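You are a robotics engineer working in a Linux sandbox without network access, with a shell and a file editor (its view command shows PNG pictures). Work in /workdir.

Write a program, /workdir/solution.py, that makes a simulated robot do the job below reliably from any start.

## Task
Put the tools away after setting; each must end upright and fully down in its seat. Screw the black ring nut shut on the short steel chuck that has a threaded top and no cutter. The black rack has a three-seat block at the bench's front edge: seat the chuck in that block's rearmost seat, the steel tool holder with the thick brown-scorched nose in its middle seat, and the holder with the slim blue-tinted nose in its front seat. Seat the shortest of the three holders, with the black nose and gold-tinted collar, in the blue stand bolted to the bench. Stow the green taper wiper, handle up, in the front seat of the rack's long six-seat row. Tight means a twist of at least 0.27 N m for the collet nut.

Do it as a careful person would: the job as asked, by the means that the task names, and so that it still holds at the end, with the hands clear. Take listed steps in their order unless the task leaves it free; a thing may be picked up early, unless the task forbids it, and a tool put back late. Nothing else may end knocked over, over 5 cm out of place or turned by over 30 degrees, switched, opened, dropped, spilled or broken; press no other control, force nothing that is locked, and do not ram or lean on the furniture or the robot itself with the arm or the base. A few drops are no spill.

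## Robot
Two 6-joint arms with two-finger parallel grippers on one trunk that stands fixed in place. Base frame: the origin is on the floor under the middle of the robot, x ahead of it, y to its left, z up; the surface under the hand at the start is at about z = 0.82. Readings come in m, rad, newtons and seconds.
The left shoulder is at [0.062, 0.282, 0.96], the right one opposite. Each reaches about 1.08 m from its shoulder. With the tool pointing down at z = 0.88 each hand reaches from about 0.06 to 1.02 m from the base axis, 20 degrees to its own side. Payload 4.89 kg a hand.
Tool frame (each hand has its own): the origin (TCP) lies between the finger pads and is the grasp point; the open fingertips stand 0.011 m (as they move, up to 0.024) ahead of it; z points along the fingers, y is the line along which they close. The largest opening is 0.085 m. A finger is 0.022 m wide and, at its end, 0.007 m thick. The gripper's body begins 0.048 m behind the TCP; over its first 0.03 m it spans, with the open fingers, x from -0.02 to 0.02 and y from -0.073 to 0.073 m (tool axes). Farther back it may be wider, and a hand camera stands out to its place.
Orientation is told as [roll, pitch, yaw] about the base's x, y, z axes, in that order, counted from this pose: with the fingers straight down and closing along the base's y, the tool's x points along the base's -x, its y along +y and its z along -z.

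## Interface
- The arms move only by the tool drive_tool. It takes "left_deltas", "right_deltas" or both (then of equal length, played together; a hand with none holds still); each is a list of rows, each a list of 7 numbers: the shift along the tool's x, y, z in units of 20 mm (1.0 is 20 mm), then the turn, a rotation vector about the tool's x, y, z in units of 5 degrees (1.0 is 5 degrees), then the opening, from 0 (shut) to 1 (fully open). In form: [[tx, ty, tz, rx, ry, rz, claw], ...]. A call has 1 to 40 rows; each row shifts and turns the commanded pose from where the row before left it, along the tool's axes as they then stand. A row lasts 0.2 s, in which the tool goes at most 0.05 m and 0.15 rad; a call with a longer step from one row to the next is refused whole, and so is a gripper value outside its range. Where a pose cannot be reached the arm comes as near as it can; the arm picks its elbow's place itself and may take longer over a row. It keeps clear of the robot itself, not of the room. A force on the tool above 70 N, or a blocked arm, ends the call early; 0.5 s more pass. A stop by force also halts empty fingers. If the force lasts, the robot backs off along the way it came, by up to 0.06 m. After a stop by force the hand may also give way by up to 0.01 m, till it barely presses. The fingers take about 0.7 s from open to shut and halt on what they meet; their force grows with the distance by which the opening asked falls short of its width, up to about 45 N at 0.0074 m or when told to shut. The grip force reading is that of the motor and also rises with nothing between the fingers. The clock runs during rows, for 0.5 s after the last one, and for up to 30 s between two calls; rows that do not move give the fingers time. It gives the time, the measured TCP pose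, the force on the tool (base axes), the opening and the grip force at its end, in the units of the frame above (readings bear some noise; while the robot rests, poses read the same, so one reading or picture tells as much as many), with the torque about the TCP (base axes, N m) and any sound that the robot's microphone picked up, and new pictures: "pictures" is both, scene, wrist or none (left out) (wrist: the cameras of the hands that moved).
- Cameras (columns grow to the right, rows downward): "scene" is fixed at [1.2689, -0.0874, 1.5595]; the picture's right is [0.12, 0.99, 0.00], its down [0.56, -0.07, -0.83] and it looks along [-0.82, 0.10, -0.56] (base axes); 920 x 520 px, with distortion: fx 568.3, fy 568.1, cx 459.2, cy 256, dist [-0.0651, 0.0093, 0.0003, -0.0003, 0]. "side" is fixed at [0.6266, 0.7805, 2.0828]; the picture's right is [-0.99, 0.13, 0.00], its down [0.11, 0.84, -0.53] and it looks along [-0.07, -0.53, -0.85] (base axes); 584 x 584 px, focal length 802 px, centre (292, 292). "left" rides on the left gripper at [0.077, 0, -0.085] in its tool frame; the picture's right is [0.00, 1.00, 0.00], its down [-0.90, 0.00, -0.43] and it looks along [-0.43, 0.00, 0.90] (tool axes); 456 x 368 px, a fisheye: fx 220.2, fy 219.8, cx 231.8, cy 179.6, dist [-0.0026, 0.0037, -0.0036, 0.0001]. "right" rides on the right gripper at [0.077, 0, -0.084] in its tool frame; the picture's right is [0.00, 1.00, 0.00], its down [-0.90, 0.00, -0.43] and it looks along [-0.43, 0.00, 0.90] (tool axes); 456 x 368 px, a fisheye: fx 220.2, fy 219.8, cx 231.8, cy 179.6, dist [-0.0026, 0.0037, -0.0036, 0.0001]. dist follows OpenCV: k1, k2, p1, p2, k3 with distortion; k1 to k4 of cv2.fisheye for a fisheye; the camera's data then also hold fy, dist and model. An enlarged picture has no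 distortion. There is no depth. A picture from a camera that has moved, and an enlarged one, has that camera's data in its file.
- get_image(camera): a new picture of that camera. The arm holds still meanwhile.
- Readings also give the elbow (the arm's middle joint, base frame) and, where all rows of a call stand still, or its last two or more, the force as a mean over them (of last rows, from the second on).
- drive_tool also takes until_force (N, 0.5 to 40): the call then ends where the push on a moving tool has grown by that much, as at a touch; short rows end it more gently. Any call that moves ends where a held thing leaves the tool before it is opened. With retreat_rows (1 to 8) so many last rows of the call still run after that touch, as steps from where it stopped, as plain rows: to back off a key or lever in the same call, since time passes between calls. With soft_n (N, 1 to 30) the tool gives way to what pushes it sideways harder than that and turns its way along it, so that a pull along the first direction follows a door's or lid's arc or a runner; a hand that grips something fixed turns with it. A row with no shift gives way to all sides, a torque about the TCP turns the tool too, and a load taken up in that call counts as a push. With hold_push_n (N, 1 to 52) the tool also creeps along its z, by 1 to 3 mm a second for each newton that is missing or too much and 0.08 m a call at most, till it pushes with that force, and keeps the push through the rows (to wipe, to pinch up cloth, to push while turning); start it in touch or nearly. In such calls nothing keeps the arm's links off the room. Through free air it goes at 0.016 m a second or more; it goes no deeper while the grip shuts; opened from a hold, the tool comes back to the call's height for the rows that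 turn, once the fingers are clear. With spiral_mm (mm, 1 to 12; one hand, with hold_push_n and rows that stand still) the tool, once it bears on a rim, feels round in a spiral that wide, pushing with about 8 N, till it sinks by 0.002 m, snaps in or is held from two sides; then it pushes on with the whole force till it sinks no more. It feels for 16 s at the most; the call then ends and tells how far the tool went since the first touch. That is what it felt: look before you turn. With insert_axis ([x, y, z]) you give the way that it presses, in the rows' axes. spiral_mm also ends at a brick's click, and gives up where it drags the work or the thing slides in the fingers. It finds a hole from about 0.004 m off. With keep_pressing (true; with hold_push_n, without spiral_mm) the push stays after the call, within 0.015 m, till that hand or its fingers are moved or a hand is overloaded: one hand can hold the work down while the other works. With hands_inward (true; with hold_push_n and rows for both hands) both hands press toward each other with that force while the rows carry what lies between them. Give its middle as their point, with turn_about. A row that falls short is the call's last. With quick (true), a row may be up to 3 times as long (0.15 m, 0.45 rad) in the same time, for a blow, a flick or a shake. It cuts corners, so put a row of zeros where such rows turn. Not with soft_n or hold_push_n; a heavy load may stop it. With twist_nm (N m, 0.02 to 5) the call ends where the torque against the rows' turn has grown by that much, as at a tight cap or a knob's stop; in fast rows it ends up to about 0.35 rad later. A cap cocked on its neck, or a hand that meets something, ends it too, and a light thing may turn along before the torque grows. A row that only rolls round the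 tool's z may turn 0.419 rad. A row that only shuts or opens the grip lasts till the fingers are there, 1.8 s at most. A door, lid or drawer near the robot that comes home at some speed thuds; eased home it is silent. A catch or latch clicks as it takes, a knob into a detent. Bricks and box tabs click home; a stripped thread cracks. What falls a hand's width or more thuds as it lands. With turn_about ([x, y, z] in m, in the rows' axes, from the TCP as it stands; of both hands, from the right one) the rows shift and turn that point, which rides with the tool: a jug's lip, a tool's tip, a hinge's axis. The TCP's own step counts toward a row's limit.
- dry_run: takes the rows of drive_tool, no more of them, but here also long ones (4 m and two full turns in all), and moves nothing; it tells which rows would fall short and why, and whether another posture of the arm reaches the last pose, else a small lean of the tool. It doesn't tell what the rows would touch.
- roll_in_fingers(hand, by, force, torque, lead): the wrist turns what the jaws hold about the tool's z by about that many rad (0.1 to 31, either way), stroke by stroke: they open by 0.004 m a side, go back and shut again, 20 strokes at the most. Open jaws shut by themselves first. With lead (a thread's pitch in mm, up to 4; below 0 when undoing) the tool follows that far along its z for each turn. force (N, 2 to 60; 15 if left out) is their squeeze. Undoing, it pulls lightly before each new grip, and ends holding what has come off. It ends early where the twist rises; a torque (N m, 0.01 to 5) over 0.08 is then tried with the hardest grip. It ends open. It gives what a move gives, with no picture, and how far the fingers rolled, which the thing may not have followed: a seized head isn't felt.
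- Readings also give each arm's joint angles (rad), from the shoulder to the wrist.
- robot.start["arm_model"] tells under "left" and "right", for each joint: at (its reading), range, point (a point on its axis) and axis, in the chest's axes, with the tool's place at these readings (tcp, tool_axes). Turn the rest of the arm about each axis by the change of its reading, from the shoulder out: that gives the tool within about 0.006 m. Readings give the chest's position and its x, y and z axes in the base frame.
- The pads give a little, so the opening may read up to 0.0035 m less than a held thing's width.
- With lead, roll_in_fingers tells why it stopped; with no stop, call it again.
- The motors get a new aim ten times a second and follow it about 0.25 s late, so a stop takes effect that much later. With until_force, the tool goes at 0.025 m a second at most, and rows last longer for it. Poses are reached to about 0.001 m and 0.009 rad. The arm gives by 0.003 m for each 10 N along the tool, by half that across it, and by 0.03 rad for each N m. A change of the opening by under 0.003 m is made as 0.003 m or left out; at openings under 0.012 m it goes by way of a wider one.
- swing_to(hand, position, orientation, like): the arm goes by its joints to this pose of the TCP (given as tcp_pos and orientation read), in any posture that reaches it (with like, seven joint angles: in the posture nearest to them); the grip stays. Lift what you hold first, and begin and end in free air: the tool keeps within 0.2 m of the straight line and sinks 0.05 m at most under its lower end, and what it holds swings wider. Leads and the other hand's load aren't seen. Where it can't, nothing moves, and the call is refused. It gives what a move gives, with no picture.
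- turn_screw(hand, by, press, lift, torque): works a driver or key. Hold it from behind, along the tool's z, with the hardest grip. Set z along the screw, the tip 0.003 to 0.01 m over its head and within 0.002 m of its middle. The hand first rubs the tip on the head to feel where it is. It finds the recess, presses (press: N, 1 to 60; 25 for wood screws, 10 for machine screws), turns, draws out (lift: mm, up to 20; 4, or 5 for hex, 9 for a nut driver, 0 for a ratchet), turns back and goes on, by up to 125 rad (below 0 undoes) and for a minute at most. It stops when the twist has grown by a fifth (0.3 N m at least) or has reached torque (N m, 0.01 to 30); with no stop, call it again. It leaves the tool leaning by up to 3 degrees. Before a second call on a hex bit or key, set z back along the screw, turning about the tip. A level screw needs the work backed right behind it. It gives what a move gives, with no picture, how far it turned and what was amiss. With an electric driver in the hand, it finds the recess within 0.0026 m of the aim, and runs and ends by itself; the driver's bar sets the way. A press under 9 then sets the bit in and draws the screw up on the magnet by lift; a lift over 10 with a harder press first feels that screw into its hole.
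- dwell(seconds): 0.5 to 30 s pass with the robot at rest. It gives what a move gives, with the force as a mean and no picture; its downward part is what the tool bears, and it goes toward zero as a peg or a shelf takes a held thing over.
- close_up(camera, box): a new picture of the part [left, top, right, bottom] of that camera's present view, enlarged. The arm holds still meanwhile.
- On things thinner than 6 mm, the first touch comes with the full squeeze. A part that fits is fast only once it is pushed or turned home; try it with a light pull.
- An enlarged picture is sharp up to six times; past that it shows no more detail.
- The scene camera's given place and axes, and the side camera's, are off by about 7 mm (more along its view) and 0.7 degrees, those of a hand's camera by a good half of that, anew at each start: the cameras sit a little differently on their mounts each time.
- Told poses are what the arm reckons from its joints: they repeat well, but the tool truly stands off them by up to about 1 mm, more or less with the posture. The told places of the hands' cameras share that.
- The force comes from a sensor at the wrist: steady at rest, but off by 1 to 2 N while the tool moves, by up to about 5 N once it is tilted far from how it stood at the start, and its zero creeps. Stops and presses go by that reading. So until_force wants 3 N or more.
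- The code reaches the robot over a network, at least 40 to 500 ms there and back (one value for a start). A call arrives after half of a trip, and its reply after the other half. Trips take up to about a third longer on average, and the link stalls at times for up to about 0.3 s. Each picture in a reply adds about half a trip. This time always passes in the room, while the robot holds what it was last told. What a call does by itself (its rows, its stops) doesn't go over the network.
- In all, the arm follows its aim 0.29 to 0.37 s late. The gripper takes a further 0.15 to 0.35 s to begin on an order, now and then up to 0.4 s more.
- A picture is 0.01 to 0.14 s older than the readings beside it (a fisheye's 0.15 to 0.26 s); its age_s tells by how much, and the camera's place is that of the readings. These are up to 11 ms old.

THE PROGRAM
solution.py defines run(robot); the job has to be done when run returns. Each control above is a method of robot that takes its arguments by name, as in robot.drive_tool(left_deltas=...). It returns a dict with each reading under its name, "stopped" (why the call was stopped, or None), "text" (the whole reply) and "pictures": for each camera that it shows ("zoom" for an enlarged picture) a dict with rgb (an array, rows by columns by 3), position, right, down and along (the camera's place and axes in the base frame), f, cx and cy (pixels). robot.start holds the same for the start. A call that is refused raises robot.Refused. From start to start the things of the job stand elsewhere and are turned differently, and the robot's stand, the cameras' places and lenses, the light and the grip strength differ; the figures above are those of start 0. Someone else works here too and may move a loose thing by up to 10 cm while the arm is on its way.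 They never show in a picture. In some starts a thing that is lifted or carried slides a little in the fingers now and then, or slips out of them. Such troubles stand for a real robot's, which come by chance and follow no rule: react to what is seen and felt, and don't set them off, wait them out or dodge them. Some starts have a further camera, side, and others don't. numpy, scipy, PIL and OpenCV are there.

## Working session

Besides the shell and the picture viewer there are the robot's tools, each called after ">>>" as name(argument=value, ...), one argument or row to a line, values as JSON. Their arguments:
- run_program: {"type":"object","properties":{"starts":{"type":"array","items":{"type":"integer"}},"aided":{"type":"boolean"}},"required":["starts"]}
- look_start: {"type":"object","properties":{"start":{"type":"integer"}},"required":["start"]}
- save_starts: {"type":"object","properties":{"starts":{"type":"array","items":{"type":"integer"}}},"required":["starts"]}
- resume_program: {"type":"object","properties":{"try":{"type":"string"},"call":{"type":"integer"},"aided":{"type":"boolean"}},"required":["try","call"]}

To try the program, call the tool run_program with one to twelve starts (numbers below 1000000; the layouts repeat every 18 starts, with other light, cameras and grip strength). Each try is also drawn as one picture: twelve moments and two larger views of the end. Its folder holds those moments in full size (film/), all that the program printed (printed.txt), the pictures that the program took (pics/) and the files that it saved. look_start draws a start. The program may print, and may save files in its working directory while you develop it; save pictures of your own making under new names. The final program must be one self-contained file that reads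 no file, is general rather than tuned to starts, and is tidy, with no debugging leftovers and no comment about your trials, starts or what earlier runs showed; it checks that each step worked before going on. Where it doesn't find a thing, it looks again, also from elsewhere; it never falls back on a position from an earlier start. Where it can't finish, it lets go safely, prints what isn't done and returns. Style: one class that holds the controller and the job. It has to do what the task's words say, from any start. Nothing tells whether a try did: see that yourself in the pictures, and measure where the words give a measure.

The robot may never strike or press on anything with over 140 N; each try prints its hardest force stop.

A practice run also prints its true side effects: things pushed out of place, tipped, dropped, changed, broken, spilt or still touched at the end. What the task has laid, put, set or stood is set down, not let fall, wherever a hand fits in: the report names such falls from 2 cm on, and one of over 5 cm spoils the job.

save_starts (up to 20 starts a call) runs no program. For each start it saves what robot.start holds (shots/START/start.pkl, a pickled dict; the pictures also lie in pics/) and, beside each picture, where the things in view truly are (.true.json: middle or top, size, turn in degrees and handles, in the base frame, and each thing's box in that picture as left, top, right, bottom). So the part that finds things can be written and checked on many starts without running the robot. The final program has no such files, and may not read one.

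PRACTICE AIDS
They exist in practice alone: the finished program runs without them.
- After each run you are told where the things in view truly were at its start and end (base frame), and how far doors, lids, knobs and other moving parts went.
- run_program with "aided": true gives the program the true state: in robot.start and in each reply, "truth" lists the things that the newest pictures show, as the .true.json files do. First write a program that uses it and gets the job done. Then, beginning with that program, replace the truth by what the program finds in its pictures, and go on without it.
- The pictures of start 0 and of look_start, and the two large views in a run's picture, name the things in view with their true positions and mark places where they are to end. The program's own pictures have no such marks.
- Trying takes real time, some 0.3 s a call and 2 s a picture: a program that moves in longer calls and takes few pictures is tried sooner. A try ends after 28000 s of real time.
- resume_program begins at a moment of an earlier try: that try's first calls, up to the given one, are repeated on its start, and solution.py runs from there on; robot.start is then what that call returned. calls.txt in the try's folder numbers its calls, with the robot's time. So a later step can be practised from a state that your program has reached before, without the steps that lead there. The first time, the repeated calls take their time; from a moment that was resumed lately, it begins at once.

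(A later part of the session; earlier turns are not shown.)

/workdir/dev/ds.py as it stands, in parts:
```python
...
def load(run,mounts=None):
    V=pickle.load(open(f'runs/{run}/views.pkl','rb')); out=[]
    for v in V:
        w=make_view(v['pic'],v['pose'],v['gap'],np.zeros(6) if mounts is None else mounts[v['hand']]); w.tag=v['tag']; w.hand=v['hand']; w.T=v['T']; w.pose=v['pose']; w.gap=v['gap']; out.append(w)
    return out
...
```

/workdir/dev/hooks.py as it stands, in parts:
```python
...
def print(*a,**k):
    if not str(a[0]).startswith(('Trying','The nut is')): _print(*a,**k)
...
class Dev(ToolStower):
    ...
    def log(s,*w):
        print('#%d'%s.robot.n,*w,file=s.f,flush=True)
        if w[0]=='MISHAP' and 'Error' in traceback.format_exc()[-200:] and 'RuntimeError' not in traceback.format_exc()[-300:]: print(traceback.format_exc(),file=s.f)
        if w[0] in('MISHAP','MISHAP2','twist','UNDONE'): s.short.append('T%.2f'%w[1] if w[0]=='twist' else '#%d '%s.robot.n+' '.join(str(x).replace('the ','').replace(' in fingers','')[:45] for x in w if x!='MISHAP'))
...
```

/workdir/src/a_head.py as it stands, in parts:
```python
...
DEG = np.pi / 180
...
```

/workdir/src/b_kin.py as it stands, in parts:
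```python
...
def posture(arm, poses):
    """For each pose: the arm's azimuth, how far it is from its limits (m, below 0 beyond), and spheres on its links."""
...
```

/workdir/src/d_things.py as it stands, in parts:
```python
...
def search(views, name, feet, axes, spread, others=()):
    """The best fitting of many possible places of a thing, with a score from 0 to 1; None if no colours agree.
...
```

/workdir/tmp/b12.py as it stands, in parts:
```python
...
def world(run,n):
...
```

```bash
cd /workdir; cat > tmp/d9.py <<'E'
import glob,re,pickle,os,numpy as np
np.set_printoptions(suppress=True,precision=2)
rows=[]
for d in sorted(glob.glob('runs/01[3-9]_*')+glob.glob('runs/02*')):
    if not os.path.exists(d+'/world.pkl'): continue
    front=pickle.load(open(d+'/world.pkl','rb'))['front']; L=open(d+'/log.txt').read().split('\n')
    for i,l in enumerate(L):
        m=re.match(r'#(\d+) MISHAP (?:the (\S+ ?\S*?) slipped|DROP (\w+))',l)
        if not m: continue
        w=m[2] or m[3]; name=next(n for n in('nut','chuck','brown','blue','black','wiper') if n in w)
        p=[x for x in L[:i] if x.startswith('   #')][-1]; pos=np.array([float(x) for x in re.search(r'\[([-\d., e]+)\]',p)[1].split(',')])
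        nx=next((x for x in L[i+1:] if 'located '+name in x or 'was not found' in x),'')
        mm=re.search(r'located \w+ \[(.*?)\] \[(.*?)\]',nx)
        if mm: f=np.array(mm[1].split(),float); a=np.array(mm[2].split(),float); out='%s d%.2f'%('up' if a[2]>0.9 else 'ly',np.linalg.norm((f-pos)[:2]))
        else: out='LOST'
        rows.append((name,bool(m[2]),pos[2],'%.2f,%.2f,z%.2f %s'%(*(pos-front)[:2],pos[2]-0.82,out)))
for real in (True,False):
  print('REAL' if real else 'DELIBERATE')
  for n in('nut','chuck','brown','blue','black','wiper'):
    r=[x[3] for x in sorted(rows) if x[0]==n and x[1]==real]
    if real or n=='wiper': print(n,len(r),' | '.join(r))
    else: print(n,len(r),' | '.join(x for x in r if 'LOST' in x))
print(len([d for d in glob.glob('runs/01[3-9]_*')+glob.glob('runs/02*') if os.path.exists(d+'/world.pkl')]))
E
python tmp/d9.py; for s in 60 66; do grep -B7 "wiper slipped" runs/025_start$s/log.txt | grep "   #" | cut -c1-200; done;  awk '/located wiper/,/seated wiper/' runs/023_start42/log.txt | grep "   #" | cut -c1-110
```

```text
REAL
nut 18 0.16,-0.40,z0.04 up d0.01 | 0.16,-0.41,z0.05 up d0.02 | 0.14,-0.27,z0.11 ly d0.01 | 0.16,-0.40,z0.12 up d0.00 | 0.16,-0.40,z0.13 up d0.00 | 0.17,-0.42,z0.13 up d0.02 | 0.16,-0.40,z0.14 up d0.06 | 0.16,-0.40,z0.16 up d0.00 | 0.16,-0.40,z0.16 ly d0.03 | 0.19,-0.32,z0.16 up d0.01 | 0.17,-0.36,z0.16 up d0.02 | 0.18,-0.36,z0.16 up d0.03 | 0.19,-0.33,z0.16 up d0.01 | 0.17,-0.37,z0.16 up d0.00 | 0.18,-0.34,z0.18 up d0.03 | 0.18,-0.36,z0.18 up d0.01 | 0.18,-0.35,z0.18 up d0.01 | 0.13,-0.41,z0.23 ly d0.01
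chuck 5 0.12,-0.70,z0.09 ly d0.04 | 0.26,-0.18,z0.21 up d0.00 | 0.26,-0.18,z0.25 ly d0.21 | 0.26,-0.18,z0.26 ly d0.10 | 0.21,-0.16,z0.32 LOST
brown 12 -0.00,-0.88,z0.09 ly d0.07 | 0.06,-0.66,z0.16 up d0.00 | 0.11,-0.69,z0.18 up d0.00 | 0.07,-0.51,z0.19 up d0.01 | 0.02,-0.72,z0.25 ly d0.08 | 0.09,-0.62,z0.26 ly d0.08 | 0.04,-0.57,z0.35 LOST | 0.09,0.01,z0.35 up d0.14 | 0.07,-0.66,z0.36 ly d0.06 | 0.06,-0.63,z0.36 ly d0.12 | 0.07,-0.46,z0.36 up d0.05 | 0.08,0.00,z0.37 up d0.15
blue 9 0.01,-0.52,z0.13 up d0.01 | 0.06,-0.42,z0.21 up d0.01 | 0.07,-0.42,z0.30 ly d0.06 | 0.09,-0.52,z0.31 ly d0.07 | 0.07,-0.43,z0.34 ly d0.08 | 0.05,-0.31,z0.37 ly d0.09 | 0.05,-0.44,z0.37 ly d0.08 | 0.06,-0.36,z0.37 ly d0.10 | 0.07,-0.41,z0.38 ly d0.06
black 12 0.08,-0.31,z0.10 ly d0.10 | 0.26,-0.19,z0.13 up d0.25 | 0.05,-0.33,z0.16 up d0.00 | 0.04,-0.32,z0.16 up d0.00 | 0.05,-0.30,z0.16 up d0.00 | 0.10,-0.29,z0.17 up d0.00 | 0.09,-0.29,z0.17 LOST | 0.08,-0.30,z0.17 ly d0.05 | 0.25,-0.19,z0.17 ly d0.10 | 0.25,-0.19,z0.17 ly d0.15 | 0.26,-0.19,z0.17 up d0.10 | 0.01,-0.30,z0.17 up d0.00
wiper 2 0.06,-0.14,z0.30 LOST | 0.03,-0.22,z0.35 LOST
DELIBERATE
nut 30 
chuck 21 0.26,-0.18,z0.32 LOST | 0.26,-0.18,z0.32 LOST | 0.25,-0.15,z0.34 LOST
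brown 19 
blue 18 0.01,-0.11,z0.37 LOST | 0.02,-0.17,z0.37 LOST | 0.03,-0.19,z0.37 LOST
black 20 0.19,-0.23,z0.17 LOST | 0.10,-0.30,z0.17 LOST | 0.13,-0.30,z0.17 LOST | 0.08,-0.31,z0.17 LOST
wiper 15 0.11,-0.18,z0.22 ly d0.07 | 0.08,-0.11,z0.22 ly d0.08 | 0.10,-0.16,z0.25 ly d0.06 | -0.05,-0.19,z0.27 LOST | -0.11,-0.07,z0.27 LOST | 0.01,-0.16,z0.29 ly d0.07 | -0.09,-0.18,z0.31 up d0.01 | -0.05,-0.21,z0.31 LOST | 0.08,-0.12,z0.32 ly d0.09 | 0.05,-0.18,z0.33 ly d0.01 | 0.03,-0.22,z0.33 ly d0.06 | -0.06,-0.18,z0.33 LOST | 0.02,-0.18,z0.34 up d0.06 | -0.07,0.01,z0.36 LOST | -0.08,-0.05,z0.36 LOST
90
   #400 t834 l 12 {'until_force': 7} [0.5432, 0.0373, 0.9113] [ -0.2 -14.6   0.1] F [0.4, 2.1, -0.7] T [-0.29, 0.03, -0.07] gap 0.0573 0.0 
   #401 t836 l 1  [0.5431, 0.0373, 0.9112] [ -0.1 -14.6   0.1] F [0.4, 2.3, -0.2] T [-0.29, 0.05, -0.07] gap 0.0331 30.9 
   #402 t838 l 6  [0.5431, 0.0377, 0.9313] [ -0.2 -14.6   0.1] F [0.3, 2.2, -2.1] T [-0.29, 0.0, -0.09] gap 0.0331 31.0 
   #404 t841 l 21  [0.5417, 0.037, 1.1725] [ -0.2 -14.6   0.1] F [0.1, 2.5, -0.4] T [-0.34, 0.02, -0.1] gap 0.0 24.7 stopped in row 13 (left hand): the held thing left the tool; the commanded pose is 
   #354 t1009 l 12 {'until_force': 7} [0.5621, 0.0398, 0.9111] [  0.  -15.  -40.3] F [0.7, 0.1, 0.9] T [-0.01, 0.14, -0.03] gap 0.0577 0.0 
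   #355 t1011 l 1  [0.5615, 0.0399, 0.9109] [  0.  -15.1 -40.3] F [1.3, 0.5, 1.5] T [-0.05, 0.17, -0.03] gap 0.0333 32.4 
   #356 t1014 l 6  [0.5627, 0.0399, 0.9312] [  0.  -15.  -40.3] F [0.8, 0.1, -0.2] T [0.0, 0.14, -0.05] gap 0.0333 32.3 
   #358 t1018 l 14  [0.5233, 0.0692, 1.1172] [  0.  -15.1 -40.3] F [0.8, 0.3, 0.5] T [-0.04, 0.13, -0.05] gap 0.0 25.9 stopped in row 10 (left hand): the held thing left the tool; the commanded pose i
   #179 t380 l 1  [0.5445, 0.0899, 1.0765] [  0.2 -20.  -88.2] F [1.3, 0.1, -0.8] T [-0.02, 0.14, -0.08] gap 0
   #180 t384 l 16  [0.5203, 0.0344, 1.0084] [  0.  -15.2  10. ] F [0.2, -0.7, 0.5] T [0.11, 0.05, 0.04] gap 0.
   #182 t386 l 5  [0.534, 0.0366, 0.9544] [  0.1 -15.1   9.9] F [-0.1, -0.9, 0.7] T [0.13, 0.02, 0.05] gap 0.0
   #184 t389 l 12 {'until_force': 7} [0.5448, 0.0382, 0.9114] [  0.  -14.6   9.9] F [0.4, -0.6, 1.0] T [0.09, 
   #185 t391 l 1  [0.5448, 0.0382, 0.9114] [  0.1 -14.6   9.9] F [0.3, -1.3, 1.2] T [0.14, 0.07, 0.02] gap 0.0
   #186 t393 l 6  [0.5448, 0.0385, 0.9323] [  0.  -14.6   9.9] F [0.4, -1.2, -0.8] T [0.16, 0.06, 0.03] gap 0.
   #188 t398 l 21  [0.5432, 0.0389, 1.3261] [  0.1 -14.6   9.9] F [-0.1, -0.8, -0.7] T [0.12, -0.01, 0.02] gap
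   #189 t403 l 20  [0.5165, 0.4052, 1.3255] [  0.1 -14.5   9.9] F [0.0, -1.4, -0.5] T [0.2, 0.02, 0.04] gap 0.
   #190 t406 l 11  [0.5161, 0.4052, 1.1659] [  0.1 -14.9   9.9] F [0.5, -1.1, -0.5] T [0.15, 0.08, 0.05] gap 0
   #192 t408 l 5  [0.5191, 0.4067, 1.1402] [  0.1 -14.4   9.9] F [0.0, -1.0, 0.3] T [0.14, 0.04, 0.04] gap 0.0
   #193 t411 l 15 {'until_force': 6} [0.5191, 0.4064, 1.1015] [  0.3 -14.7   9.9] F [0.6, -1.5, 1.2] T [0.19, 
   #194 t413 l 1  [0.5192, 0.4064, 1.1015] [  0.3 -14.2   9.9] F [0.2, -1.1, 0.6] T [0.16, 0.05, 0.03] gap 0.0
   #195 t415 l 8  [0.495, 0.4019, 1.1983] [  0.3 -14.2   9.9] F [0.6, -1.1, 0.0] T [0.17, 0.08, 0.01] gap 0.05
```

```bash
cd /workdir; grep -B14 -A6 "stuck" runs/025_start66/log.txt | grep -v " look " | cut -c1-260; grep -B12 "stuck" runs/024_start55/log.txt | grep -v " look " | cut -c1-200
```

```text
   #114 t313 l 13  [0.5812, -0.0281, 0.9987] [ -0.2 -49.9  18.8] F [3.2, -1.0, -2.0] T [0.14, 0.12, 0.22] gap 0.0504 0.0 
#115 located chuck [0.725 0.02  0.858] [-0.393 -0.155  0.907] 0.57 err [ 0.3 -1.2  0.4] tilt 25.0 true 25
   #116 t319 l 1  [0.5812, -0.0281, 0.9988] [ -0.2 -49.9  18.8] F [3.1, -0.9, -2.0] T [0.14, 0.1, 0.2] gap 0.0736 0.0 
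   #117 t325 l 23  [0.6437, 0.0164, 1.0229] [ 25.5 -13.  -76.2] F [1.4, 0.5, -1.2] T [-0.1, 0.1, -0.06] gap 0.0736 0.1 
#118 recheck chuck [ 0.2 -0.2 -0. ] err [ 0.5 -1.4  0.4] tilt 25.0 true 25
   #119 t327 l 5  [0.6696, 0.0113, 0.9753] [ 25.9 -12.7 -76.3] F [1.3, -0.2, 0.1] T [0.01, 0.18, 0.01] gap 0.0736 0.0 
#120 recheck chuck [-0.1  0.2  0. ] err [ 0.4 -1.2  0.4] tilt 25.0 true 25
   #121 t332 l 12 {'until_force': 7} [0.6906, 0.007, 0.9415] [ 26.1 -13.6 -76.3] F [1.6, -0.2, -0.7] T [-0.01, 0.16, -0.01] gap 0.0736 0.0 
   #122 t333 l 2  [0.6933, 0.0071, 0.9425] [ 26.4 -13.5 -76.3] F [1.4, -0.2, -1.0] T [-0.02, 0.11, -0.01] gap 0.0736 0.1 stopped in row 2 (left hand): the arm was blocked (forearm on something outside); the comm
   #123 t335 l 1  [0.6916, 0.0072, 0.941] [ 26.  -13.5 -76.1] F [1.4, -0.4, -0.5] T [0.02, 0.15, 0.01] gap 0.0736 0.0 
#123 MISHAP the arm got stuck on its way
   #125 t338 l 1  [0.6914, 0.0072, 0.9408] [ 25.9 -13.5 -76.1] F [1.5, -0.2, -0.7] T [0.0, 0.14, -0.01] gap 0.0736 0.1 
   #126 t340 l 7  [0.6577, 0.0143, 1.001] [ 25.8 -13.4 -76.1] F [1.8, -0.1, -1.7] T [-0.03, 0.12, -0.02] gap 0.0736 0.1 
   #127 t344 l 10  [0.6743, 0.0585, 1.1079] [  0.2 -20.2 -57.5] F [0.7, 0.4, 0.1] T [-0.06, 0.09, -0.06] gap 0.0736 0.2 
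   #129 t348 l 13  [0.5568, 0.0311, 1.054] [  0.  -49.8  -7.5] F [3.5, -0.1, -0.9] T [-0.02, 0.25, -0.04] gap 0.0736 0.1 
#221 recheck chuck [ 0.1 -0.3 -0. ] err [-0.5 -0.5 -0.5] tilt 90.3 true 90
   #222 t545 l 12 {'until_force': 7} [0.5875, 0.0032, 0.855] [   6.7   37.1 -101.2] F [-0.3, 0.3, 0.5] T [-0.02, -0.04, -0.03] gap 0.0852 0.0 
   #223 t548 l 1  [0.5878, 0.0032, 0.8551] [   6.7   37.1 -101.2] F [0.1, 0.5, 0.4] T [-0.02, 0.02, 0.0] gap 0.0628 43.2 
   #224 t550 l 6  [0.5874, 0.0029, 0.8744] [   6.5   37.1 -101.4] F [-0.2, 0.6, -10.0] T [-0.04, -0.02, -0.06] gap 0.0628 43.6 
   #225 t554 l 9  [0.5874, 0.0031, 0.9865] [   6.5   37.1 -101.4] F [-0.2, 0.6, -10.1] T [-0.04, -0.01, -0.05] gap 0.0628 43.8 
   #226 t562 l 40  [0.5505, 0.0299, 0.9874] [  1.3 -33.1   0.8] F [0.1, -0.1, -11.2] T [0.03, -0.05, 0.0] gap 0.0628 43.7 
   #227 t566 l 13  [0.5401, 0.0372, 0.9869] [  0.1 -53.1  29.5] F [-0.1, 0.5, -11.0] T [0.03, -0.05, -0.04] gap 0.0628 43.3 
   #228 t568 l 7  [0.5381, 0.034, 0.9257] [  0.4 -53.   29.1] F [1.1, 0.4, -11.0] T [0.08, 0.01, 0.03] gap 0.0628 43.4 stopped in row 7 (left hand): the arm was blocked; the commanded pose is now the 
   #229 t569 l 1  [0.5414, 0.038, 0.947] [ -0.9 -53.1  30.6] F [0.0, 0.4, -10.7] T [0.02, -0.03, -0.03] gap 0.0628 43.8 
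   #230 t570 l 1  [0.5402, 0.0371, 0.9673] [ -0.3 -53.3  29.8] F [0.0, 0.1, -11.0] T [0.07, -0.04, -0.01] gap 0.0628 43.8 
   #231 t571 l 1  [0.5406, 0.0373, 0.9801] [  0.2 -52.8  29.4] F [-0.1, 0.2, -10.5] T [0.02, 0.0, -0.02] gap 0.0628 44.2 
#231 MISHAP the arm got stuck on its way
```

```bash
cd /workdir; cat > tmp/d10.py <<'E'
exec(open('tmp/b12.py').read().split("if __name__")[0])
import glob,re
for run,n,p in (('025_start66',118,[0.6933,0.0071,0.9425,26.4,-13.5,-76.3]),('025_start66',118,[0.6906,0.007,0.9415,26.1,-13.6,-76.3]),('024_start55',221,[0.5381,0.034,0.9257,0.4,-53,29.1])):
    s=world(run,n); s.hand='left'; p=np.array(p)*[1,1,1,DEG,DEG,DEG]
    az,spare,L=posture(s.arms['left'],p[None]); L=L[0]
    d,i=s.obstacles.query(L[:,:3]); k=(d-L[:,3]).argmin()
    print(run,spare,np.round(d-L[:,3],3),L[k],s.obstacles.data[i[k]],s.front)
    print(' other',np.round(s.other_arm['left'].query(L[:,:3])[0].min(),3))
# least link room in regular tries
out=[]
for d in sorted(glob.glob('runs/023_*')):
    s=world(d[5:],60)
    for l in open(d+'/log.txt'):
        m=re.match(r'   #(\d+) t\d+ (.) \d+ .*?\[([-\d., e]+)\] \[([-\d. e]+)\]',l)
        if m:
            p=np.r_[np.array(m[3].split(','),float),np.radians(np.array(m[4].split(),float))]; h='left' if m[2]=='l' else 'right'
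            L=posture(s.arms[h],p[None])[2][0]; r=cKDTree(s.fixtures).query(L[:,:3])[0]-L[:,3] if False else None
            out.append((d[5:],int(m[1]),h,L,p))
    T=cKDTree(s.fixtures); rr=[(round(float((T.query(L[:,:3])[0]-L[:,3]).min()),3),n,h) for dd,n,h,L,p in out if dd==d[5:]]
    print(d,sorted(rr)[:3])
E
python tmp/d10.py; grep -h "arm was blocked" runs/0[12]*/log.txt | cut -c1-230
```

```text
025_start66 [0.211] [0.289 0.273 0.258 0.275 0.234 0.196 0.159 0.128 0.101 0.074 0.046 0.019 0.017 0.018 0.035 0.064 0.057 0.091 0.125] [0.554 0.189 1.105 0.05 ] [0.554 0.184 1.038] [0.461 0.204 1.039]
 other 0.396
025_start66 [0.211] [0.291 0.274 0.259 0.276 0.236 0.196 0.16  0.128 0.101 0.074 0.046 0.019 0.017 0.017 0.034 0.063 0.057 0.09  0.124] [0.552 0.19  1.105 0.05 ] [0.554 0.195 1.038] [0.461 0.204 1.039]
 other 0.396
024_start55 [0.188] [0.354 0.322 0.292 0.309 0.266 0.222 0.179 0.135 0.092 0.05  0.018 0.015 0.013 0.055 0.098 0.142 0.143 0.148 0.114] [0.395 0.1   1.036 0.05 ] [0.413 0.16  1.038] [0.463 0.204 1.039]
 other 0.346
runs/023_start38 [(0.019, 116, 'left'), (0.019, 117, 'left'), (0.023, 222, 'left')]
runs/023_start39 [(0.032, 185, 'left'), (0.032, 186, 'left'), (0.038, 96, 'left')]
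runs/023_start40 [(0.027, 200, 'left'), (0.028, 199, 'left'), (0.039, 96, 'left')]
runs/023_start41 [(0.036, 118, 'left'), (0.037, 117, 'left'), (0.055, 206, 'left')]
runs/023_start42 [(0.033, 48, 'left'), (0.033, 50, 'left'), (0.038, 98, 'left')]
runs/023_start43 [(0.038, 98, 'left'), (0.039, 97, 'left'), (0.069, 184, 'left')]
runs/023_start44 [(0.032, 50, 'left'), (0.033, 48, 'left'), (0.039, 97, 'left')]
runs/023_start45 [(0.038, 100, 'left'), (0.039, 99, 'left'), (0.061, 274, 'left')]
runs/023_start46 [(0.037, 98, 'left'), (0.037, 99, 'left'), (0.064, 184, 'left')]
runs/023_start47 [(0.02, 193, 'left'), (0.02, 194, 'left'), (0.036, 195, 'left')]
runs/023_start48 [(0.018, 251, 'left'), (0.018, 252, 'left'), (0.029, 253, 'left')]
runs/023_start49 [(0.038, 95, 'left'), (0.038, 96, 'left'), (0.065, 184, 'left')]
   #428 t1036 l 8 {'until_force': 18} [0.4249, 0.1662, 0.8618] [ 4.  -1.5 44.5] F [0.2, -0.9, 0.1] T [0.15, 0.03, 0.0] gap 0.0333 30.9 stopped in row 7 (left hand): the arm was blocked (forearm on something outside); the comm
   #443 t1063 l 2  [0.4161, 0.1648, 0.8697] [ 4.3 -0.9 44.4] F [0.8, -0.7, 0.7] T [0.18, 0.07, 0.01] gap 0.0579 0.2 stopped in row 2 (left hand): the arm was blocked (forearm on something outside); the comm
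#443 MISHAP a move was stopped: stopped in row 2 (left hand): the arm was blocked (forearm on something outside); the commanded pose is now the measured one
   #459 t1092 l 2  [0.4145, 0.1653, 0.8682] [ 4.7 -0.6 44.6] F [0.6, -1.0, 0.4] T [0.15, 0.05, 0.0] gap 0.0579 0.4 stopped in row 2 (left hand): the arm was blocked (forearm on something outside); the comm
#459 MISHAP a move was stopped: stopped in row 2 (left hand): the arm was blocked (forearm on something outside); the commanded pose is now the measured one
   #474 t1119 l 2  [0.4166, 0.1645, 0.8702] [ 4.2 -0.9 44.7] F [1.1, -1.4, 0.5] T [0.26, 0.09, 0.0] gap 0.0579 0.2 stopped in row 2 (left hand): the arm was blocked (forearm on something outside); the comm
#474 MISHAP a move was stopped: stopped in row 2 (left hand): the arm was blocked (forearm on something outside); the commanded pose is now the measured one
   #91 t222 r 20 {'until_force': 6} [0.5996, -0.189, 0.8803] [ -1.2 -44.7  87.1] F [-0.9, 0.5, -1.1] T [-0.13, -0.07, -0.11] gap 0.0491 44.1 stopped in row 9 (right hand): the arm was blocked (forearm on something outside); the co
   #228 t568 l 7  [0.5381, 0.034, 0.9257] [  0.4 -53.   29.1] F [1.1, 0.4, -11.0] T [0.08, 0.01, 0.03] gap 0.0628 43.4 stopped in row 7 (left hand): the arm was blocked; the commanded pose is now the measured 
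   #791 t1704 l 2  [0.6135, -0.0601, 0.912] [  0.2 -45.1 -10.1] F [3.1, 3.0, -1.5] T [-0.04, 0.08, 0.01] gap 0.0564 1.7 stopped in row 2 (left hand): the arm was blocked (forearm on something outside); the comm
   #122 t333 l 2  [0.6933, 0.0071, 0.9425] [ 26.4 -13.5 -76.3] F [1.4, -0.2, -1.0] T [-0.02, 0.11, -0.01] gap 0.0736 0.1 stopped in row 2 (left hand): the arm was blocked (forearm on something outside); the comm
```

```bash
cd /workdir; ls; wc -l src/*.py; cat dev/build.sh; cat tmp/ed.py
```

```text
__pycache__
dev
pics
runs
shots
solution.py
src
start0
tmp
   15 src/a_head.py
  115 src/b_kin.py
  278 src/c_vis.py
  236 src/d_things.py
  511 src/e_class.py
  459 src/f_job.py
 1614 total
#!/bin/bash
cd /workdir; cat src/[a-f]_*.py "$@" > solution.py; python -m py_compile solution.py && python -m pyflakes solution.py 2>/dev/null | head
def sub(f,a,b,n=1):
    s=open(f).read(); assert a in s,(f,a); open(f,'w').write(s.replace(a,b) if n==0 else s.replace(a,b,n))
def swap(f,start,end,new):
    s=open(f).read(); i=s.index(start); j=s.index(end,i+1) if end else len(s); open(f,'w').write(s[:i]+new+s[j:])
E='src/e_class.py'; F='src/f_job.py'; D='src/d_things.py'; C='src/c_vis.py'; B='src/b_kin.py'
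```

```bash
cd /workdir; cat src/a_*.py src/b_*.py
```

```text
"""Screws the collet nut onto the chuck and puts the chuck, three tool holders and the taper wiper away."""
from itertools import product
from types import SimpleNamespace

import cv2
import numpy as np
from scipy.spatial import cKDTree
from scipy.spatial.transform import Rotation

HANDS = ('left', 'right')
UP = np.array([0., 0., 1.])
DEG = np.pi / 180
MAX_GAP = 0.085
BENCH = 0.82
RACK_TOP = BENCH + 0.2185


# ---------------------------------------------------------------- poses and the robot's shape
# A pose is [x, y, z, roll, pitch, yaw], as the robot reads it.

def unit(v):
    return v / (np.linalg.norm(v, axis=-1, keepdims=True) + 1e-12)


def wrap(angle):
    return (angle + np.pi) % (2 * np.pi) - np.pi


def heading(angle):
    return np.stack([np.cos(angle), np.sin(angle), 0 * angle], -1)


def tool_pose(point, yaw, tilt=0.):
    """The fingers point down, leaning forward along the yaw by the tilt, with the camera behind them."""
    return np.array([*point, 0., -tilt, yaw])


def tool_axes(pose):
    return Rotation.from_euler('xyz', pose[..., 3:]).as_matrix() * [-1, 1, -1]


def pose_of(point, axes):
    return np.concatenate([point, Rotation.from_matrix(axes * [-1, 1, -1]).as_euler('xyz')], -1)


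def shifted(pose, by):
    return pose + np.concatenate([by, np.zeros_like(by)], -1)


def backed(pose, distance):
    return shifted(pose, -distance * tool_axes(pose)[..., 2])


def apart(a, b):
    """How far poses are from each other, in metres, with a radian counted as 0.2 m."""
    return np.hypot(np.linalg.norm((a - b)[..., :3], axis=-1), 0.2 * np.linalg.norm(wrap(a - b)[..., 3:], axis=-1))


def chain(a, b, count):
    return np.linspace(np.asarray(a, float), np.asarray(b, float), count)


def hand_spheres(gap):
    """Spheres [x, y, z, radius] in the tool frame that cover the gripper, its camera and the wrist."""
    out = gap / 2
    knuckle = -0.0835 + np.sqrt(0.0575 ** 2 - (out - 0.0055) ** 2)
    joint = np.array([0, out + 0.0257, knuckle, 0.011])
    finger = np.vstack([
        chain([0.007, out + 0.004, knuckle + 0.017, 0.004], [0.007, out + 0.004, knuckle + 0.047, 0.004], 4),
        chain([0.005, out + 0.011, knuckle + 0.016, 0.008], joint, 2),
        chain(joint, [0, 0.06, knuckle - 0.047, 0.011], 3)[1:],
        chain([0.012, 0.013, -0.077, 0.007], [0.012, out + 0.008, knuckle + 0.0065, 0.007], 4)])
    finger = np.vstack([finger, finger[finger[:, 0] > 0] * [-1, 1, 1, 1]])
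    return np.vstack([finger, finger * [1, -1, 1, 1],
                      chain([0, 0, -0.1, 0.0375], [0, 0, -0.27, 0.044], 7),
                      chain([-0.038, 0, -0.092, 0.02], [-0.038, 0, -0.108, 0.02], 2),
                      chain([0.082, 0, -0.096, 0.022], [0.045, 0, -0.12, 0.016], 3)])


def arm_of(model, chest):
    """Base point, sideways offsets and link lengths of an arm, from the robot's model of it."""
    point, axis = np.array(model['point']), np.array(model['axis'])
    return SimpleNamespace(
        base=point[0] + chest, shoulder=(point[1] - point[0]) @ axis[1], offset=(point[6] - point[0]) @ axis[1],
        upper=np.linalg.norm(np.cross(point[3] - point[1], axis[1])),
        fore=np.linalg.norm(np.cross(point[4] - point[3], axis[1])),
        wrist=abs((point[6] - point[5]) @ axis[5]), hand=abs((model['tcp'] - point[5]) @ axis[6]))


def posture(arm, poses):
    """For each pose: the arm's azimuth, how far it is from its limits (m, below 0 beyond), and spheres on its links."""
    axes = tool_axes(poses)
    centre = poses[:, :3] - arm.hand * axes[:, :, 2]
    out = centre - arm.base
    radius = np.maximum(np.hypot(out[:, 0], out[:, 1]), 0.15)
    azimuth = np.arctan2(out[:, 1], out[:, 0]) - np.arcsin(arm.offset / radius)
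    normal = heading(azimuth + np.pi / 2)
    back = unit(np.cross(normal, axes[:, :, 2]))
    inner = centre + arm.wrist * back
    wrist = inner - arm.offset * normal
    reach = np.linalg.norm(wrist - arm.base, axis=1)
    along = unit(wrist - arm.base)
    ahead = (arm.upper ** 2 - arm.fore ** 2 + reach ** 2) / (2 * reach)
    aside = np.sqrt(np.maximum(arm.upper ** 2 - ahead ** 2, 0))
    elbow = arm.base + ahead[:, None] * along + aside[:, None] * np.cross(along, normal)
    roll = np.arccos(np.clip((back * axes[:, :, 0]).sum(1), -1, 1))
    spare = np.min([arm.upper + arm.fore - 0.004 - reach, reach - 0.14, radius - 0.18, (2.98 - roll) * 0.1], axis=0)
    links = [(elbow + arm.shoulder * normal, elbow, 0.065, 3), (elbow, wrist, 0.048, 9),
             (wrist, inner, 0.05, 4), (inner + 0.015 * back, centre, 0.048, 3)]
    spheres = [np.pad(chain(a, b, count), ((0, 0), (0, 0), (0, 1)), constant_values=size)
               for a, b, size, count in links]
    return azimuth, spare, np.vstack(spheres).transpose(1, 0, 2)


def between(a, b, step, turn, ease=False):
    """Poses from a (left out) to b, at most a step and a turn apart; with ease they start and end slowly."""
    count = max(np.linalg.norm(b[:3] - a[:3]) / step, np.abs(b[3:] - a[3:]).sum() / turn, 1e-6)
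    weights = np.ones(int(np.ceil(count)))
    if ease and count > 0.5:
        ramp = np.arange(1, len(weights) + 3)
        weights = np.minimum(np.minimum(ramp, ramp[::-1]), 3)
    return a + (np.cumsum(weights) / weights.sum())[:, None] * (b - a)


def rows_of(poses, claw):
    """The rows of drive_tool that lead from the first pose through the others."""
    axes = tool_axes(poses)
    shift = np.einsum('nij,ni->nj', axes[:-1], np.diff(poses[:, :3], axis=0))
    turn = Rotation.from_matrix(axes[:-1].transpose(0, 2, 1) @ axes[1:]).as_rotvec(degrees=True)
    return np.c_[shift / 0.02, turn / 5, np.full(len(shift), claw)].tolist()
```

```bash
cd /workdir; cat src/c_*.py
```

```text
# ---------------------------------------------------------------- pictures

LENS = np.array([0.077, 0, -0.085])


def project(view, points):
    """Pixels of points; those behind the camera land far outside the picture."""
    q = (points - view.origin) @ view.axes.T
    radius = np.hypot(q[..., 0], q[..., 1]) + 1e-9
    if view.dist is None:
        scale = 1 / np.maximum(q[..., 2], 1e-4)
    else:
        angle = np.minimum(np.arctan2(radius, q[..., 2]), 1.4)
        scale = angle * np.polyval([*view.dist[::-1], 1], angle * angle) / radius
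    return view.centre + view.focal * q[..., :2] * scale[..., None]


def sample(image, pixels):
    """Bilinear values of an image at the pixels, zero outside it."""
    flat = pixels.reshape(-1, 2).astype(np.float32)
    grid = np.pad(flat, ((0, -len(flat) % 1024 + 1024), (0, 0))).reshape(-1, 1024, 2)
    values = cv2.remap(image, grid, None, cv2.INTER_LINEAR)
    return values.reshape(-1, *image.shape[2:])[:len(flat)].reshape(pixels.shape[:-1] + image.shape[2:])


def remount(view, mount):
    """Sets a view's camera to its told place, corrected by a shift and a turn in the camera's own axes."""
    view.origin = view.told_origin + mount[:3] @ view.told_axes
    view.axes = Rotation.from_rotvec(mount[3:]).as_matrix() @ view.told_axes
    return view


def make_view(picture, pose, gap, mount):
    """A hand camera's picture with its edges, and the part of it that the own gripper leaves free."""
    view = SimpleNamespace(
        rgb=picture['rgb'], pose=pose, told_origin=np.array(picture['position']),
        told_axes=np.array([picture['right'], picture['down'], picture['along']]),
        focal=np.array([picture['f'], picture.get('fy', picture['f'])]),
        centre=np.array([picture['cx'], picture['cy']]),
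        dist=picture['dist'] if picture.get('model') == 'fisheye' else None)
    remount(view, mount)
    image = cv2.GaussianBlur(view.rgb.astype(np.float32), (0, 0), 0.7)
    level = cv2.GaussianBlur(image.mean(2), (0, 0), 6)[..., None] + 15
    view.log = np.log(image + 15)
    view.slope = [cv2.Sobel(image, -1, *order, scale=1 / 8) / level for order in ((1, 0), (0, 1))]
    view.busy = cv2.GaussianBlur(saturated(np.hypot(*view.slope).mean(2)), (0, 0), 2)
    free = np.zeros(view.rgb.shape[:2], np.uint8)
    lit = cv2.convexHull(cv2.findNonZero((cv2.medianBlur(view.rgb, 5).max(2) > 40).astype(np.uint8)))
    cv2.fillConvexPoly(free, lit, 1)
    for *point, size in hand_spheres(gap):
        if -0.105 < point[2] and abs(point[0]) < 0.03:
            point = pose[:3] + tool_axes(pose) @ point
            radius = view.focal[0] * np.arcsin(min(1, (size + 0.004) / np.linalg.norm(point - view.origin)))
            cv2.circle(free, project(view, point).clip(-9999, 9999).astype(int).tolist(), int(radius), 0, -1)
    view.free = cv2.erode(free, np.ones((5, 5)), borderValue=0).astype(np.float32)
    return view


def covered(view, points):
    """A copy of a view that leaves out the part where these points show."""
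    mask = np.zeros(np.add(view.free.shape, 2), np.uint8)
    columns, rows = (project(view, points) + 1.5).clip(0, np.add(view.free.shape[::-1], 1)).astype(int).T
    mask[rows, columns] = 1
    mask = cv2.morphologyEx(mask[1:-1, 1:-1], cv2.MORPH_CLOSE, np.ones((15, 15)))
    return SimpleNamespace(**{**vars(view), 'free': view.free * (1 - mask)})


def edge_strength(view, pixels, normals):
    """How sharply the picture changes across the normals, less what it changes along them."""
    across, down = sample(view.slope[0], pixels), sample(view.slope[1], pixels)
    u, v = normals[..., :1].astype(np.float32), normals[..., 1:].astype(np.float32)
    square = np.sqrt(((across * u + down * v) ** 2).mean(-1))
    return np.maximum(square - np.sqrt(((across * v - down * u) ** 2).mean(-1)), 0)


def saturated(strength):
    return strength ** 2 / (strength ** 2 + 0.035 ** 2)


# ---------------------------------------------------------------- fitting turned bodies to pictures
# A body is given by its section, as (height, radius) in mm. It lies at a place: its foot point and its axis.

def turned(section):
    section = np.array(section, float) / 1000
    solid = np.zeros((900, 240), np.uint8)
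    cv2.fillPoly(solid, [np.round((section[:, ::-1] + [0, 0.01]) * 4000).astype(np.int32)], 1)
    return SimpleNamespace(section=section, solid=cv2.erode(solid, np.ones((3, 3))), sketches={},
                           height=section[:, 0].max(), radius=section[:, 1].max())


def outline(body, out, up, spacing):
    """Points, tangents and weights of the edges that an eye at [out, 0, up] in the body's frame sees."""
    section = body.section
    run = np.diff(section, axis=0, append=section[:1])
    length = np.linalg.norm(run, axis=1)
    lift = run[:, 1] * (up - section[:, 0]) + run[:, 0] * section[:, 1]
    parts = []
    for i, (height, radius) in enumerate(section):
        if radius > 0:
            count = int(2 * np.pi * radius / spacing) + 8
            angle = (np.arange(count) + 0.5) * 2 * np.pi / count
            facing = [run[j, 0] * out * np.cos(angle) > lift[j] for j in (i - 1, i)]
            sharp = run[i - 1] @ run[i] < 0.85 * length[i - 1] * length[i]
            weight = np.where(facing[0] != facing[1], 1., 0.5 * (facing[0] & sharp))
            parts.append(np.c_[radius * heading(angle) + height * UP, heading(angle + np.pi / 2), weight])
        if abs(lift[i]) < abs(run[i, 0]) * out and radius + run[i, 1] > 0 < radius:
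            count = int(length[i] / spacing) + 1
            at = section[i] + (np.arange(count)[:, None] + 0.5) / count * run[i]
            for side in (1, -1):
                ray = heading(side * np.arccos(lift[i] / (run[i, 0] * out)))
                tangent = np.tile((run[i, 1] * ray + run[i, 0] * UP) / length[i], (count, 1))
                weight = np.full(count, min(1., length[i] / (count * spacing)))
                parts.append(np.c_[at[:, 1:] * ray + at[:, :1] * UP, tangent, weight])
    edges = np.vstack(parts)
    edges = edges[edges[:, 6] > 0]
    rays = edges[:, None, :3] + unit([out, 0, up] - edges[:, :3])[:, None] * np.geomspace(0.001, 0.2, 56)[:, None]
    rows = ((rays[..., 2] + 0.01) * 4000 + 0.5).astype(int).clip(0, 899)
    columns = (np.hypot(rays[..., 0], rays[..., 1]) * 4000 + 0.5).astype(int).clip(0, 239)
    return edges[~body.solid[rows, columns].any(1)]


def facing_frame(view, foot, axis):
    """The body's axes (rows) with x toward the eye, and the eye's distance out from the axis and up it."""
    eye = view.origin - foot
    up = (eye * axis).sum(-1)
    side = eye - up[..., None] * axis + 1e-6
    x = unit(side)
    return np.stack([x, np.cross(axis, x), axis + 0 * x], -2), np.linalg.norm(side, axis=-1), up


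def edge_pixels(view, foot, frame, edges):
    points = foot[..., None, :] + edges[..., :3] @ frame
    pixels = project(view, points)
    tangent = unit(project(view, points + 0.001 * edges[..., 3:6] @ frame) - pixels)
    return pixels, tangent[..., ::-1] * [1, -1]


def rough_scores(views, body, feet, axes):
    """For many places at once: how well a coarse sketch of the body's edges lies on the edges in the views."""
    total, weights = np.zeros(len(feet)), np.full(len(feet), 20.)
    for view in views:
        frame, out, up = facing_frame(view, feet, axes)
        up = up - body.height / 2
        keys = np.round(np.arctan2(out, up) / 0.1) + 100 * np.round(np.log(np.hypot(out, up)) / 0.3)
        keys, index = np.unique(keys, return_inverse=True)
        for key in keys:
            if key not in body.sketches:
                angle, distance = key % 100 * 0.1 + 0.01, max(np.exp(key // 100 * 0.3), 0.12)
                edges = outline(body, distance * np.sin(angle), distance * np.cos(angle) + body.height / 2, 0.003)
                edges = edges[np.searchsorted(edges[:, 6].cumsum(), np.linspace(0, edges[:, 6].sum(), 64, False))]
                body.sketches[key] = edges
        pixels, normals = edge_pixels(view, feet, frame, np.array([body.sketches[key] for key in keys])[index])
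        free = sample(view.free, pixels)
        total += (free * saturated(edge_strength(view, pixels, normals))).sum(1)
        weights += free.sum(1)
    return total / weights


def fit(layout, start, spread, reaches=(5, 3, 2)):
    """Adjusts parameters till the bodies' edges lie on the pictures' edges.

    layout(parameters) yields (view, body, foot, axis); spread is how far each parameter may plausibly be from its
    start. Gives the parameters, and for each yielded entry the weight of its matched and of its visible edges.
    """
    start, spread = np.array(start, float), np.array(spread, float)
    x = np.zeros(len(start))
    for reach in reaches:
        sights, owner = [], []
        offsets = np.arange(-reach - 0.5, reach + 0.75, 0.5)
        strength, weight = [], []
        for k, (view, body, foot, axis) in enumerate(layout(start + x * spread)):
            frame, out, up = facing_frame(view, foot, axis)
            edges = outline(body, out, up, 3 * np.hypot(out, up - body.height / 2) / view.focal[0])
            pixels, normals = edge_pixels(view, foot, frame, edges)
            seen = sample(view.free, pixels) > 0.9
            edges, pixels, normals = edges[seen], pixels[seen], normals[seen]
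            sights.append((edges[:, :3], frame[0], pixels, normals))
            across = pixels[:, None] + offsets[:, None] * normals[:, None]
            strength.append(edge_strength(view, across, normals[:, None]))
            weight.append(edges[:, 6])
            owner.append(np.full(len(edges), k))
        strength, weight, owner = np.vstack(strength), np.concatenate(weight), np.concatenate(owner)

        def moved(change):
            shifts = []
            for (view, _, foot, axis), (points, front, pixels, normals) in zip(layout(start + change * spread), sights):
                front = unit(front - (front @ axis) * axis)
                now = project(view, foot + points @ [front, np.cross(axis, front), axis])
                shifts.append(((now - pixels) * normals).sum(1))
            return np.concatenate(shifts)

        jacobian = np.stack([moved(x + 0.01 * step) / 0.01 for step in np.eye(len(x))], 1)
        before, middle, after = strength[:, :-2], strength[:, 1:-1], strength[:, 2:]
        peaks = saturated(middle) * (middle > before) * (middle >= after)
        where = offsets[1:-1] + 0.25 * (after - before) / np.maximum(2 * middle - before - after, 1e-6)
        step = np.zeros(len(x))
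        for width in np.geomspace(reach / 2, 0.7, 10):
            match = peaks * np.exp(-0.5 * np.minimum(((where - (jacobian @ step)[:, None]) / width) ** 2, 50))
            mass = match.sum(1) + 1e-9
            trust = weight * mass / (mass + 0.15) / 4
            target = (match * where).sum(1) / mass
            step = np.linalg.solve(jacobian.T * trust @ jacobian + np.eye(len(x)), jacobian.T @ (trust * target) - x)
        x += step
    count = len(sights)
    return start + x * spread, np.bincount(owner, weight * match.max(1), count), np.bincount(owner, weight, count)


def best_spots(feet, scores, count, apart):
    """Indices of the highest scores whose places lie apart."""
    scores, chosen = scores.copy(), []
    while len(chosen) < count and len(scores) and scores.max() > -np.inf:
        chosen.append(scores.argmax())
        scores[np.linalg.norm(feet - feet[chosen[-1]], axis=1) < apart] = -np.inf
    return chosen


def grid(low, high, step, z):
    xs, ys = (np.arange(low[i], high[i] + step / 2, step) for i in (0, 1))
    return np.stack(np.broadcast_arrays(xs[:, None], ys, z), -1)


def solid(origin, low, high):
    """Points that fill a box, given by two corners as seen from an origin."""
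    sides = [chain(a, b, int((b - a) / 0.012) + 2) for a, b in zip(low, high)]
    return origin + np.array(list(product(*sides)))


def ramp(value, low, high):
    return np.clip((value - low) / (high - low), 0, 1).astype(np.float32)


def read_colours(view, bench_points):
    """Adds maps of the colours that matter to a view, each judged against the bare bench in the same picture."""
    pixels = project(view, bench_points)
    pixels = pixels[(sample(view.free, pixels) > 0.9) & (sample(view.busy, pixels) < 0.1)]
    usable = len(pixels) > 50
    red, green, blue = np.moveaxis(
        view.log - np.median(sample(view.log, pixels) if usable else view.log[view.free > 0], axis=0), 2, 0)
    light, warm, leafy = (red + green + blue) / 3, red - blue, green - (red + blue) / 2
    grey = ramp(np.abs(warm), 0.35, 0.2) * ramp(leafy, 0.25, 0.12)
    view.colours = {'dark': ramp(light, -0.6, -1.1) * grey, 'steel': ramp(light, -1.35, -0.95) * grey,
                    'brown': ramp(warm, 0.1, 0.28) * ramp(light, -0.5, -0.9),
                    'blue': ramp(warm, -0.1, -0.28) * ramp(leafy, 0.2, 0.1), 'green': ramp(leafy, 0.12, 0.25)}
    view.bare = (usable & (np.abs(warm) < 0.12) & (np.abs(leafy) < 0.08) & (-0.6 < light) & (light < 0.3)
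                 & (view.busy < 0.2) & (view.free > 0)).astype(np.float32)
    return view


def mean_over(views, images, points):
    """The mean of the values that these maps, one for each view, have where the points show."""
    total, weights = 0., 0.1
    for view, image in zip(views, images):
        pixels = project(view, points)
        free = sample(view.free, pixels)
        total, weights = total + free * sample(image, pixels), weights + free
    return total / weights


def colour_match(views, mark, feet, axes):
    """For many places at once: the share of the views that show a mark's colour where the body would have it.

    A body that lies mirrors the lamps along its middle, so there its flanks count too.
    """
    colour, height, radius = mark
    total, weights = np.zeros(len(feet)), np.full(len(feet), 0.1)
    middle = feet + axes * height / 1000
    flanks = (0, -0.8, 0.8) if (np.abs(axes[:, 2]) < 0.7).any() else (0,)
    for view in views:
        eye = unit(view.origin - middle)
        side = eye - (eye * axes).sum(1, keepdims=True) * axes
        pixels = project(view, middle + unit(np.array([side + flank * np.cross(axes, side) for flank in flanks]))
                         * radius / 1000)
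        weight = sample(view.free, pixels[0]) * ramp(np.linalg.norm(side, axis=1), 0.1, 0.5)
        total += weight * sample(view.colours[colour], pixels).max(0)
        weights += weight
    return total / weights
```

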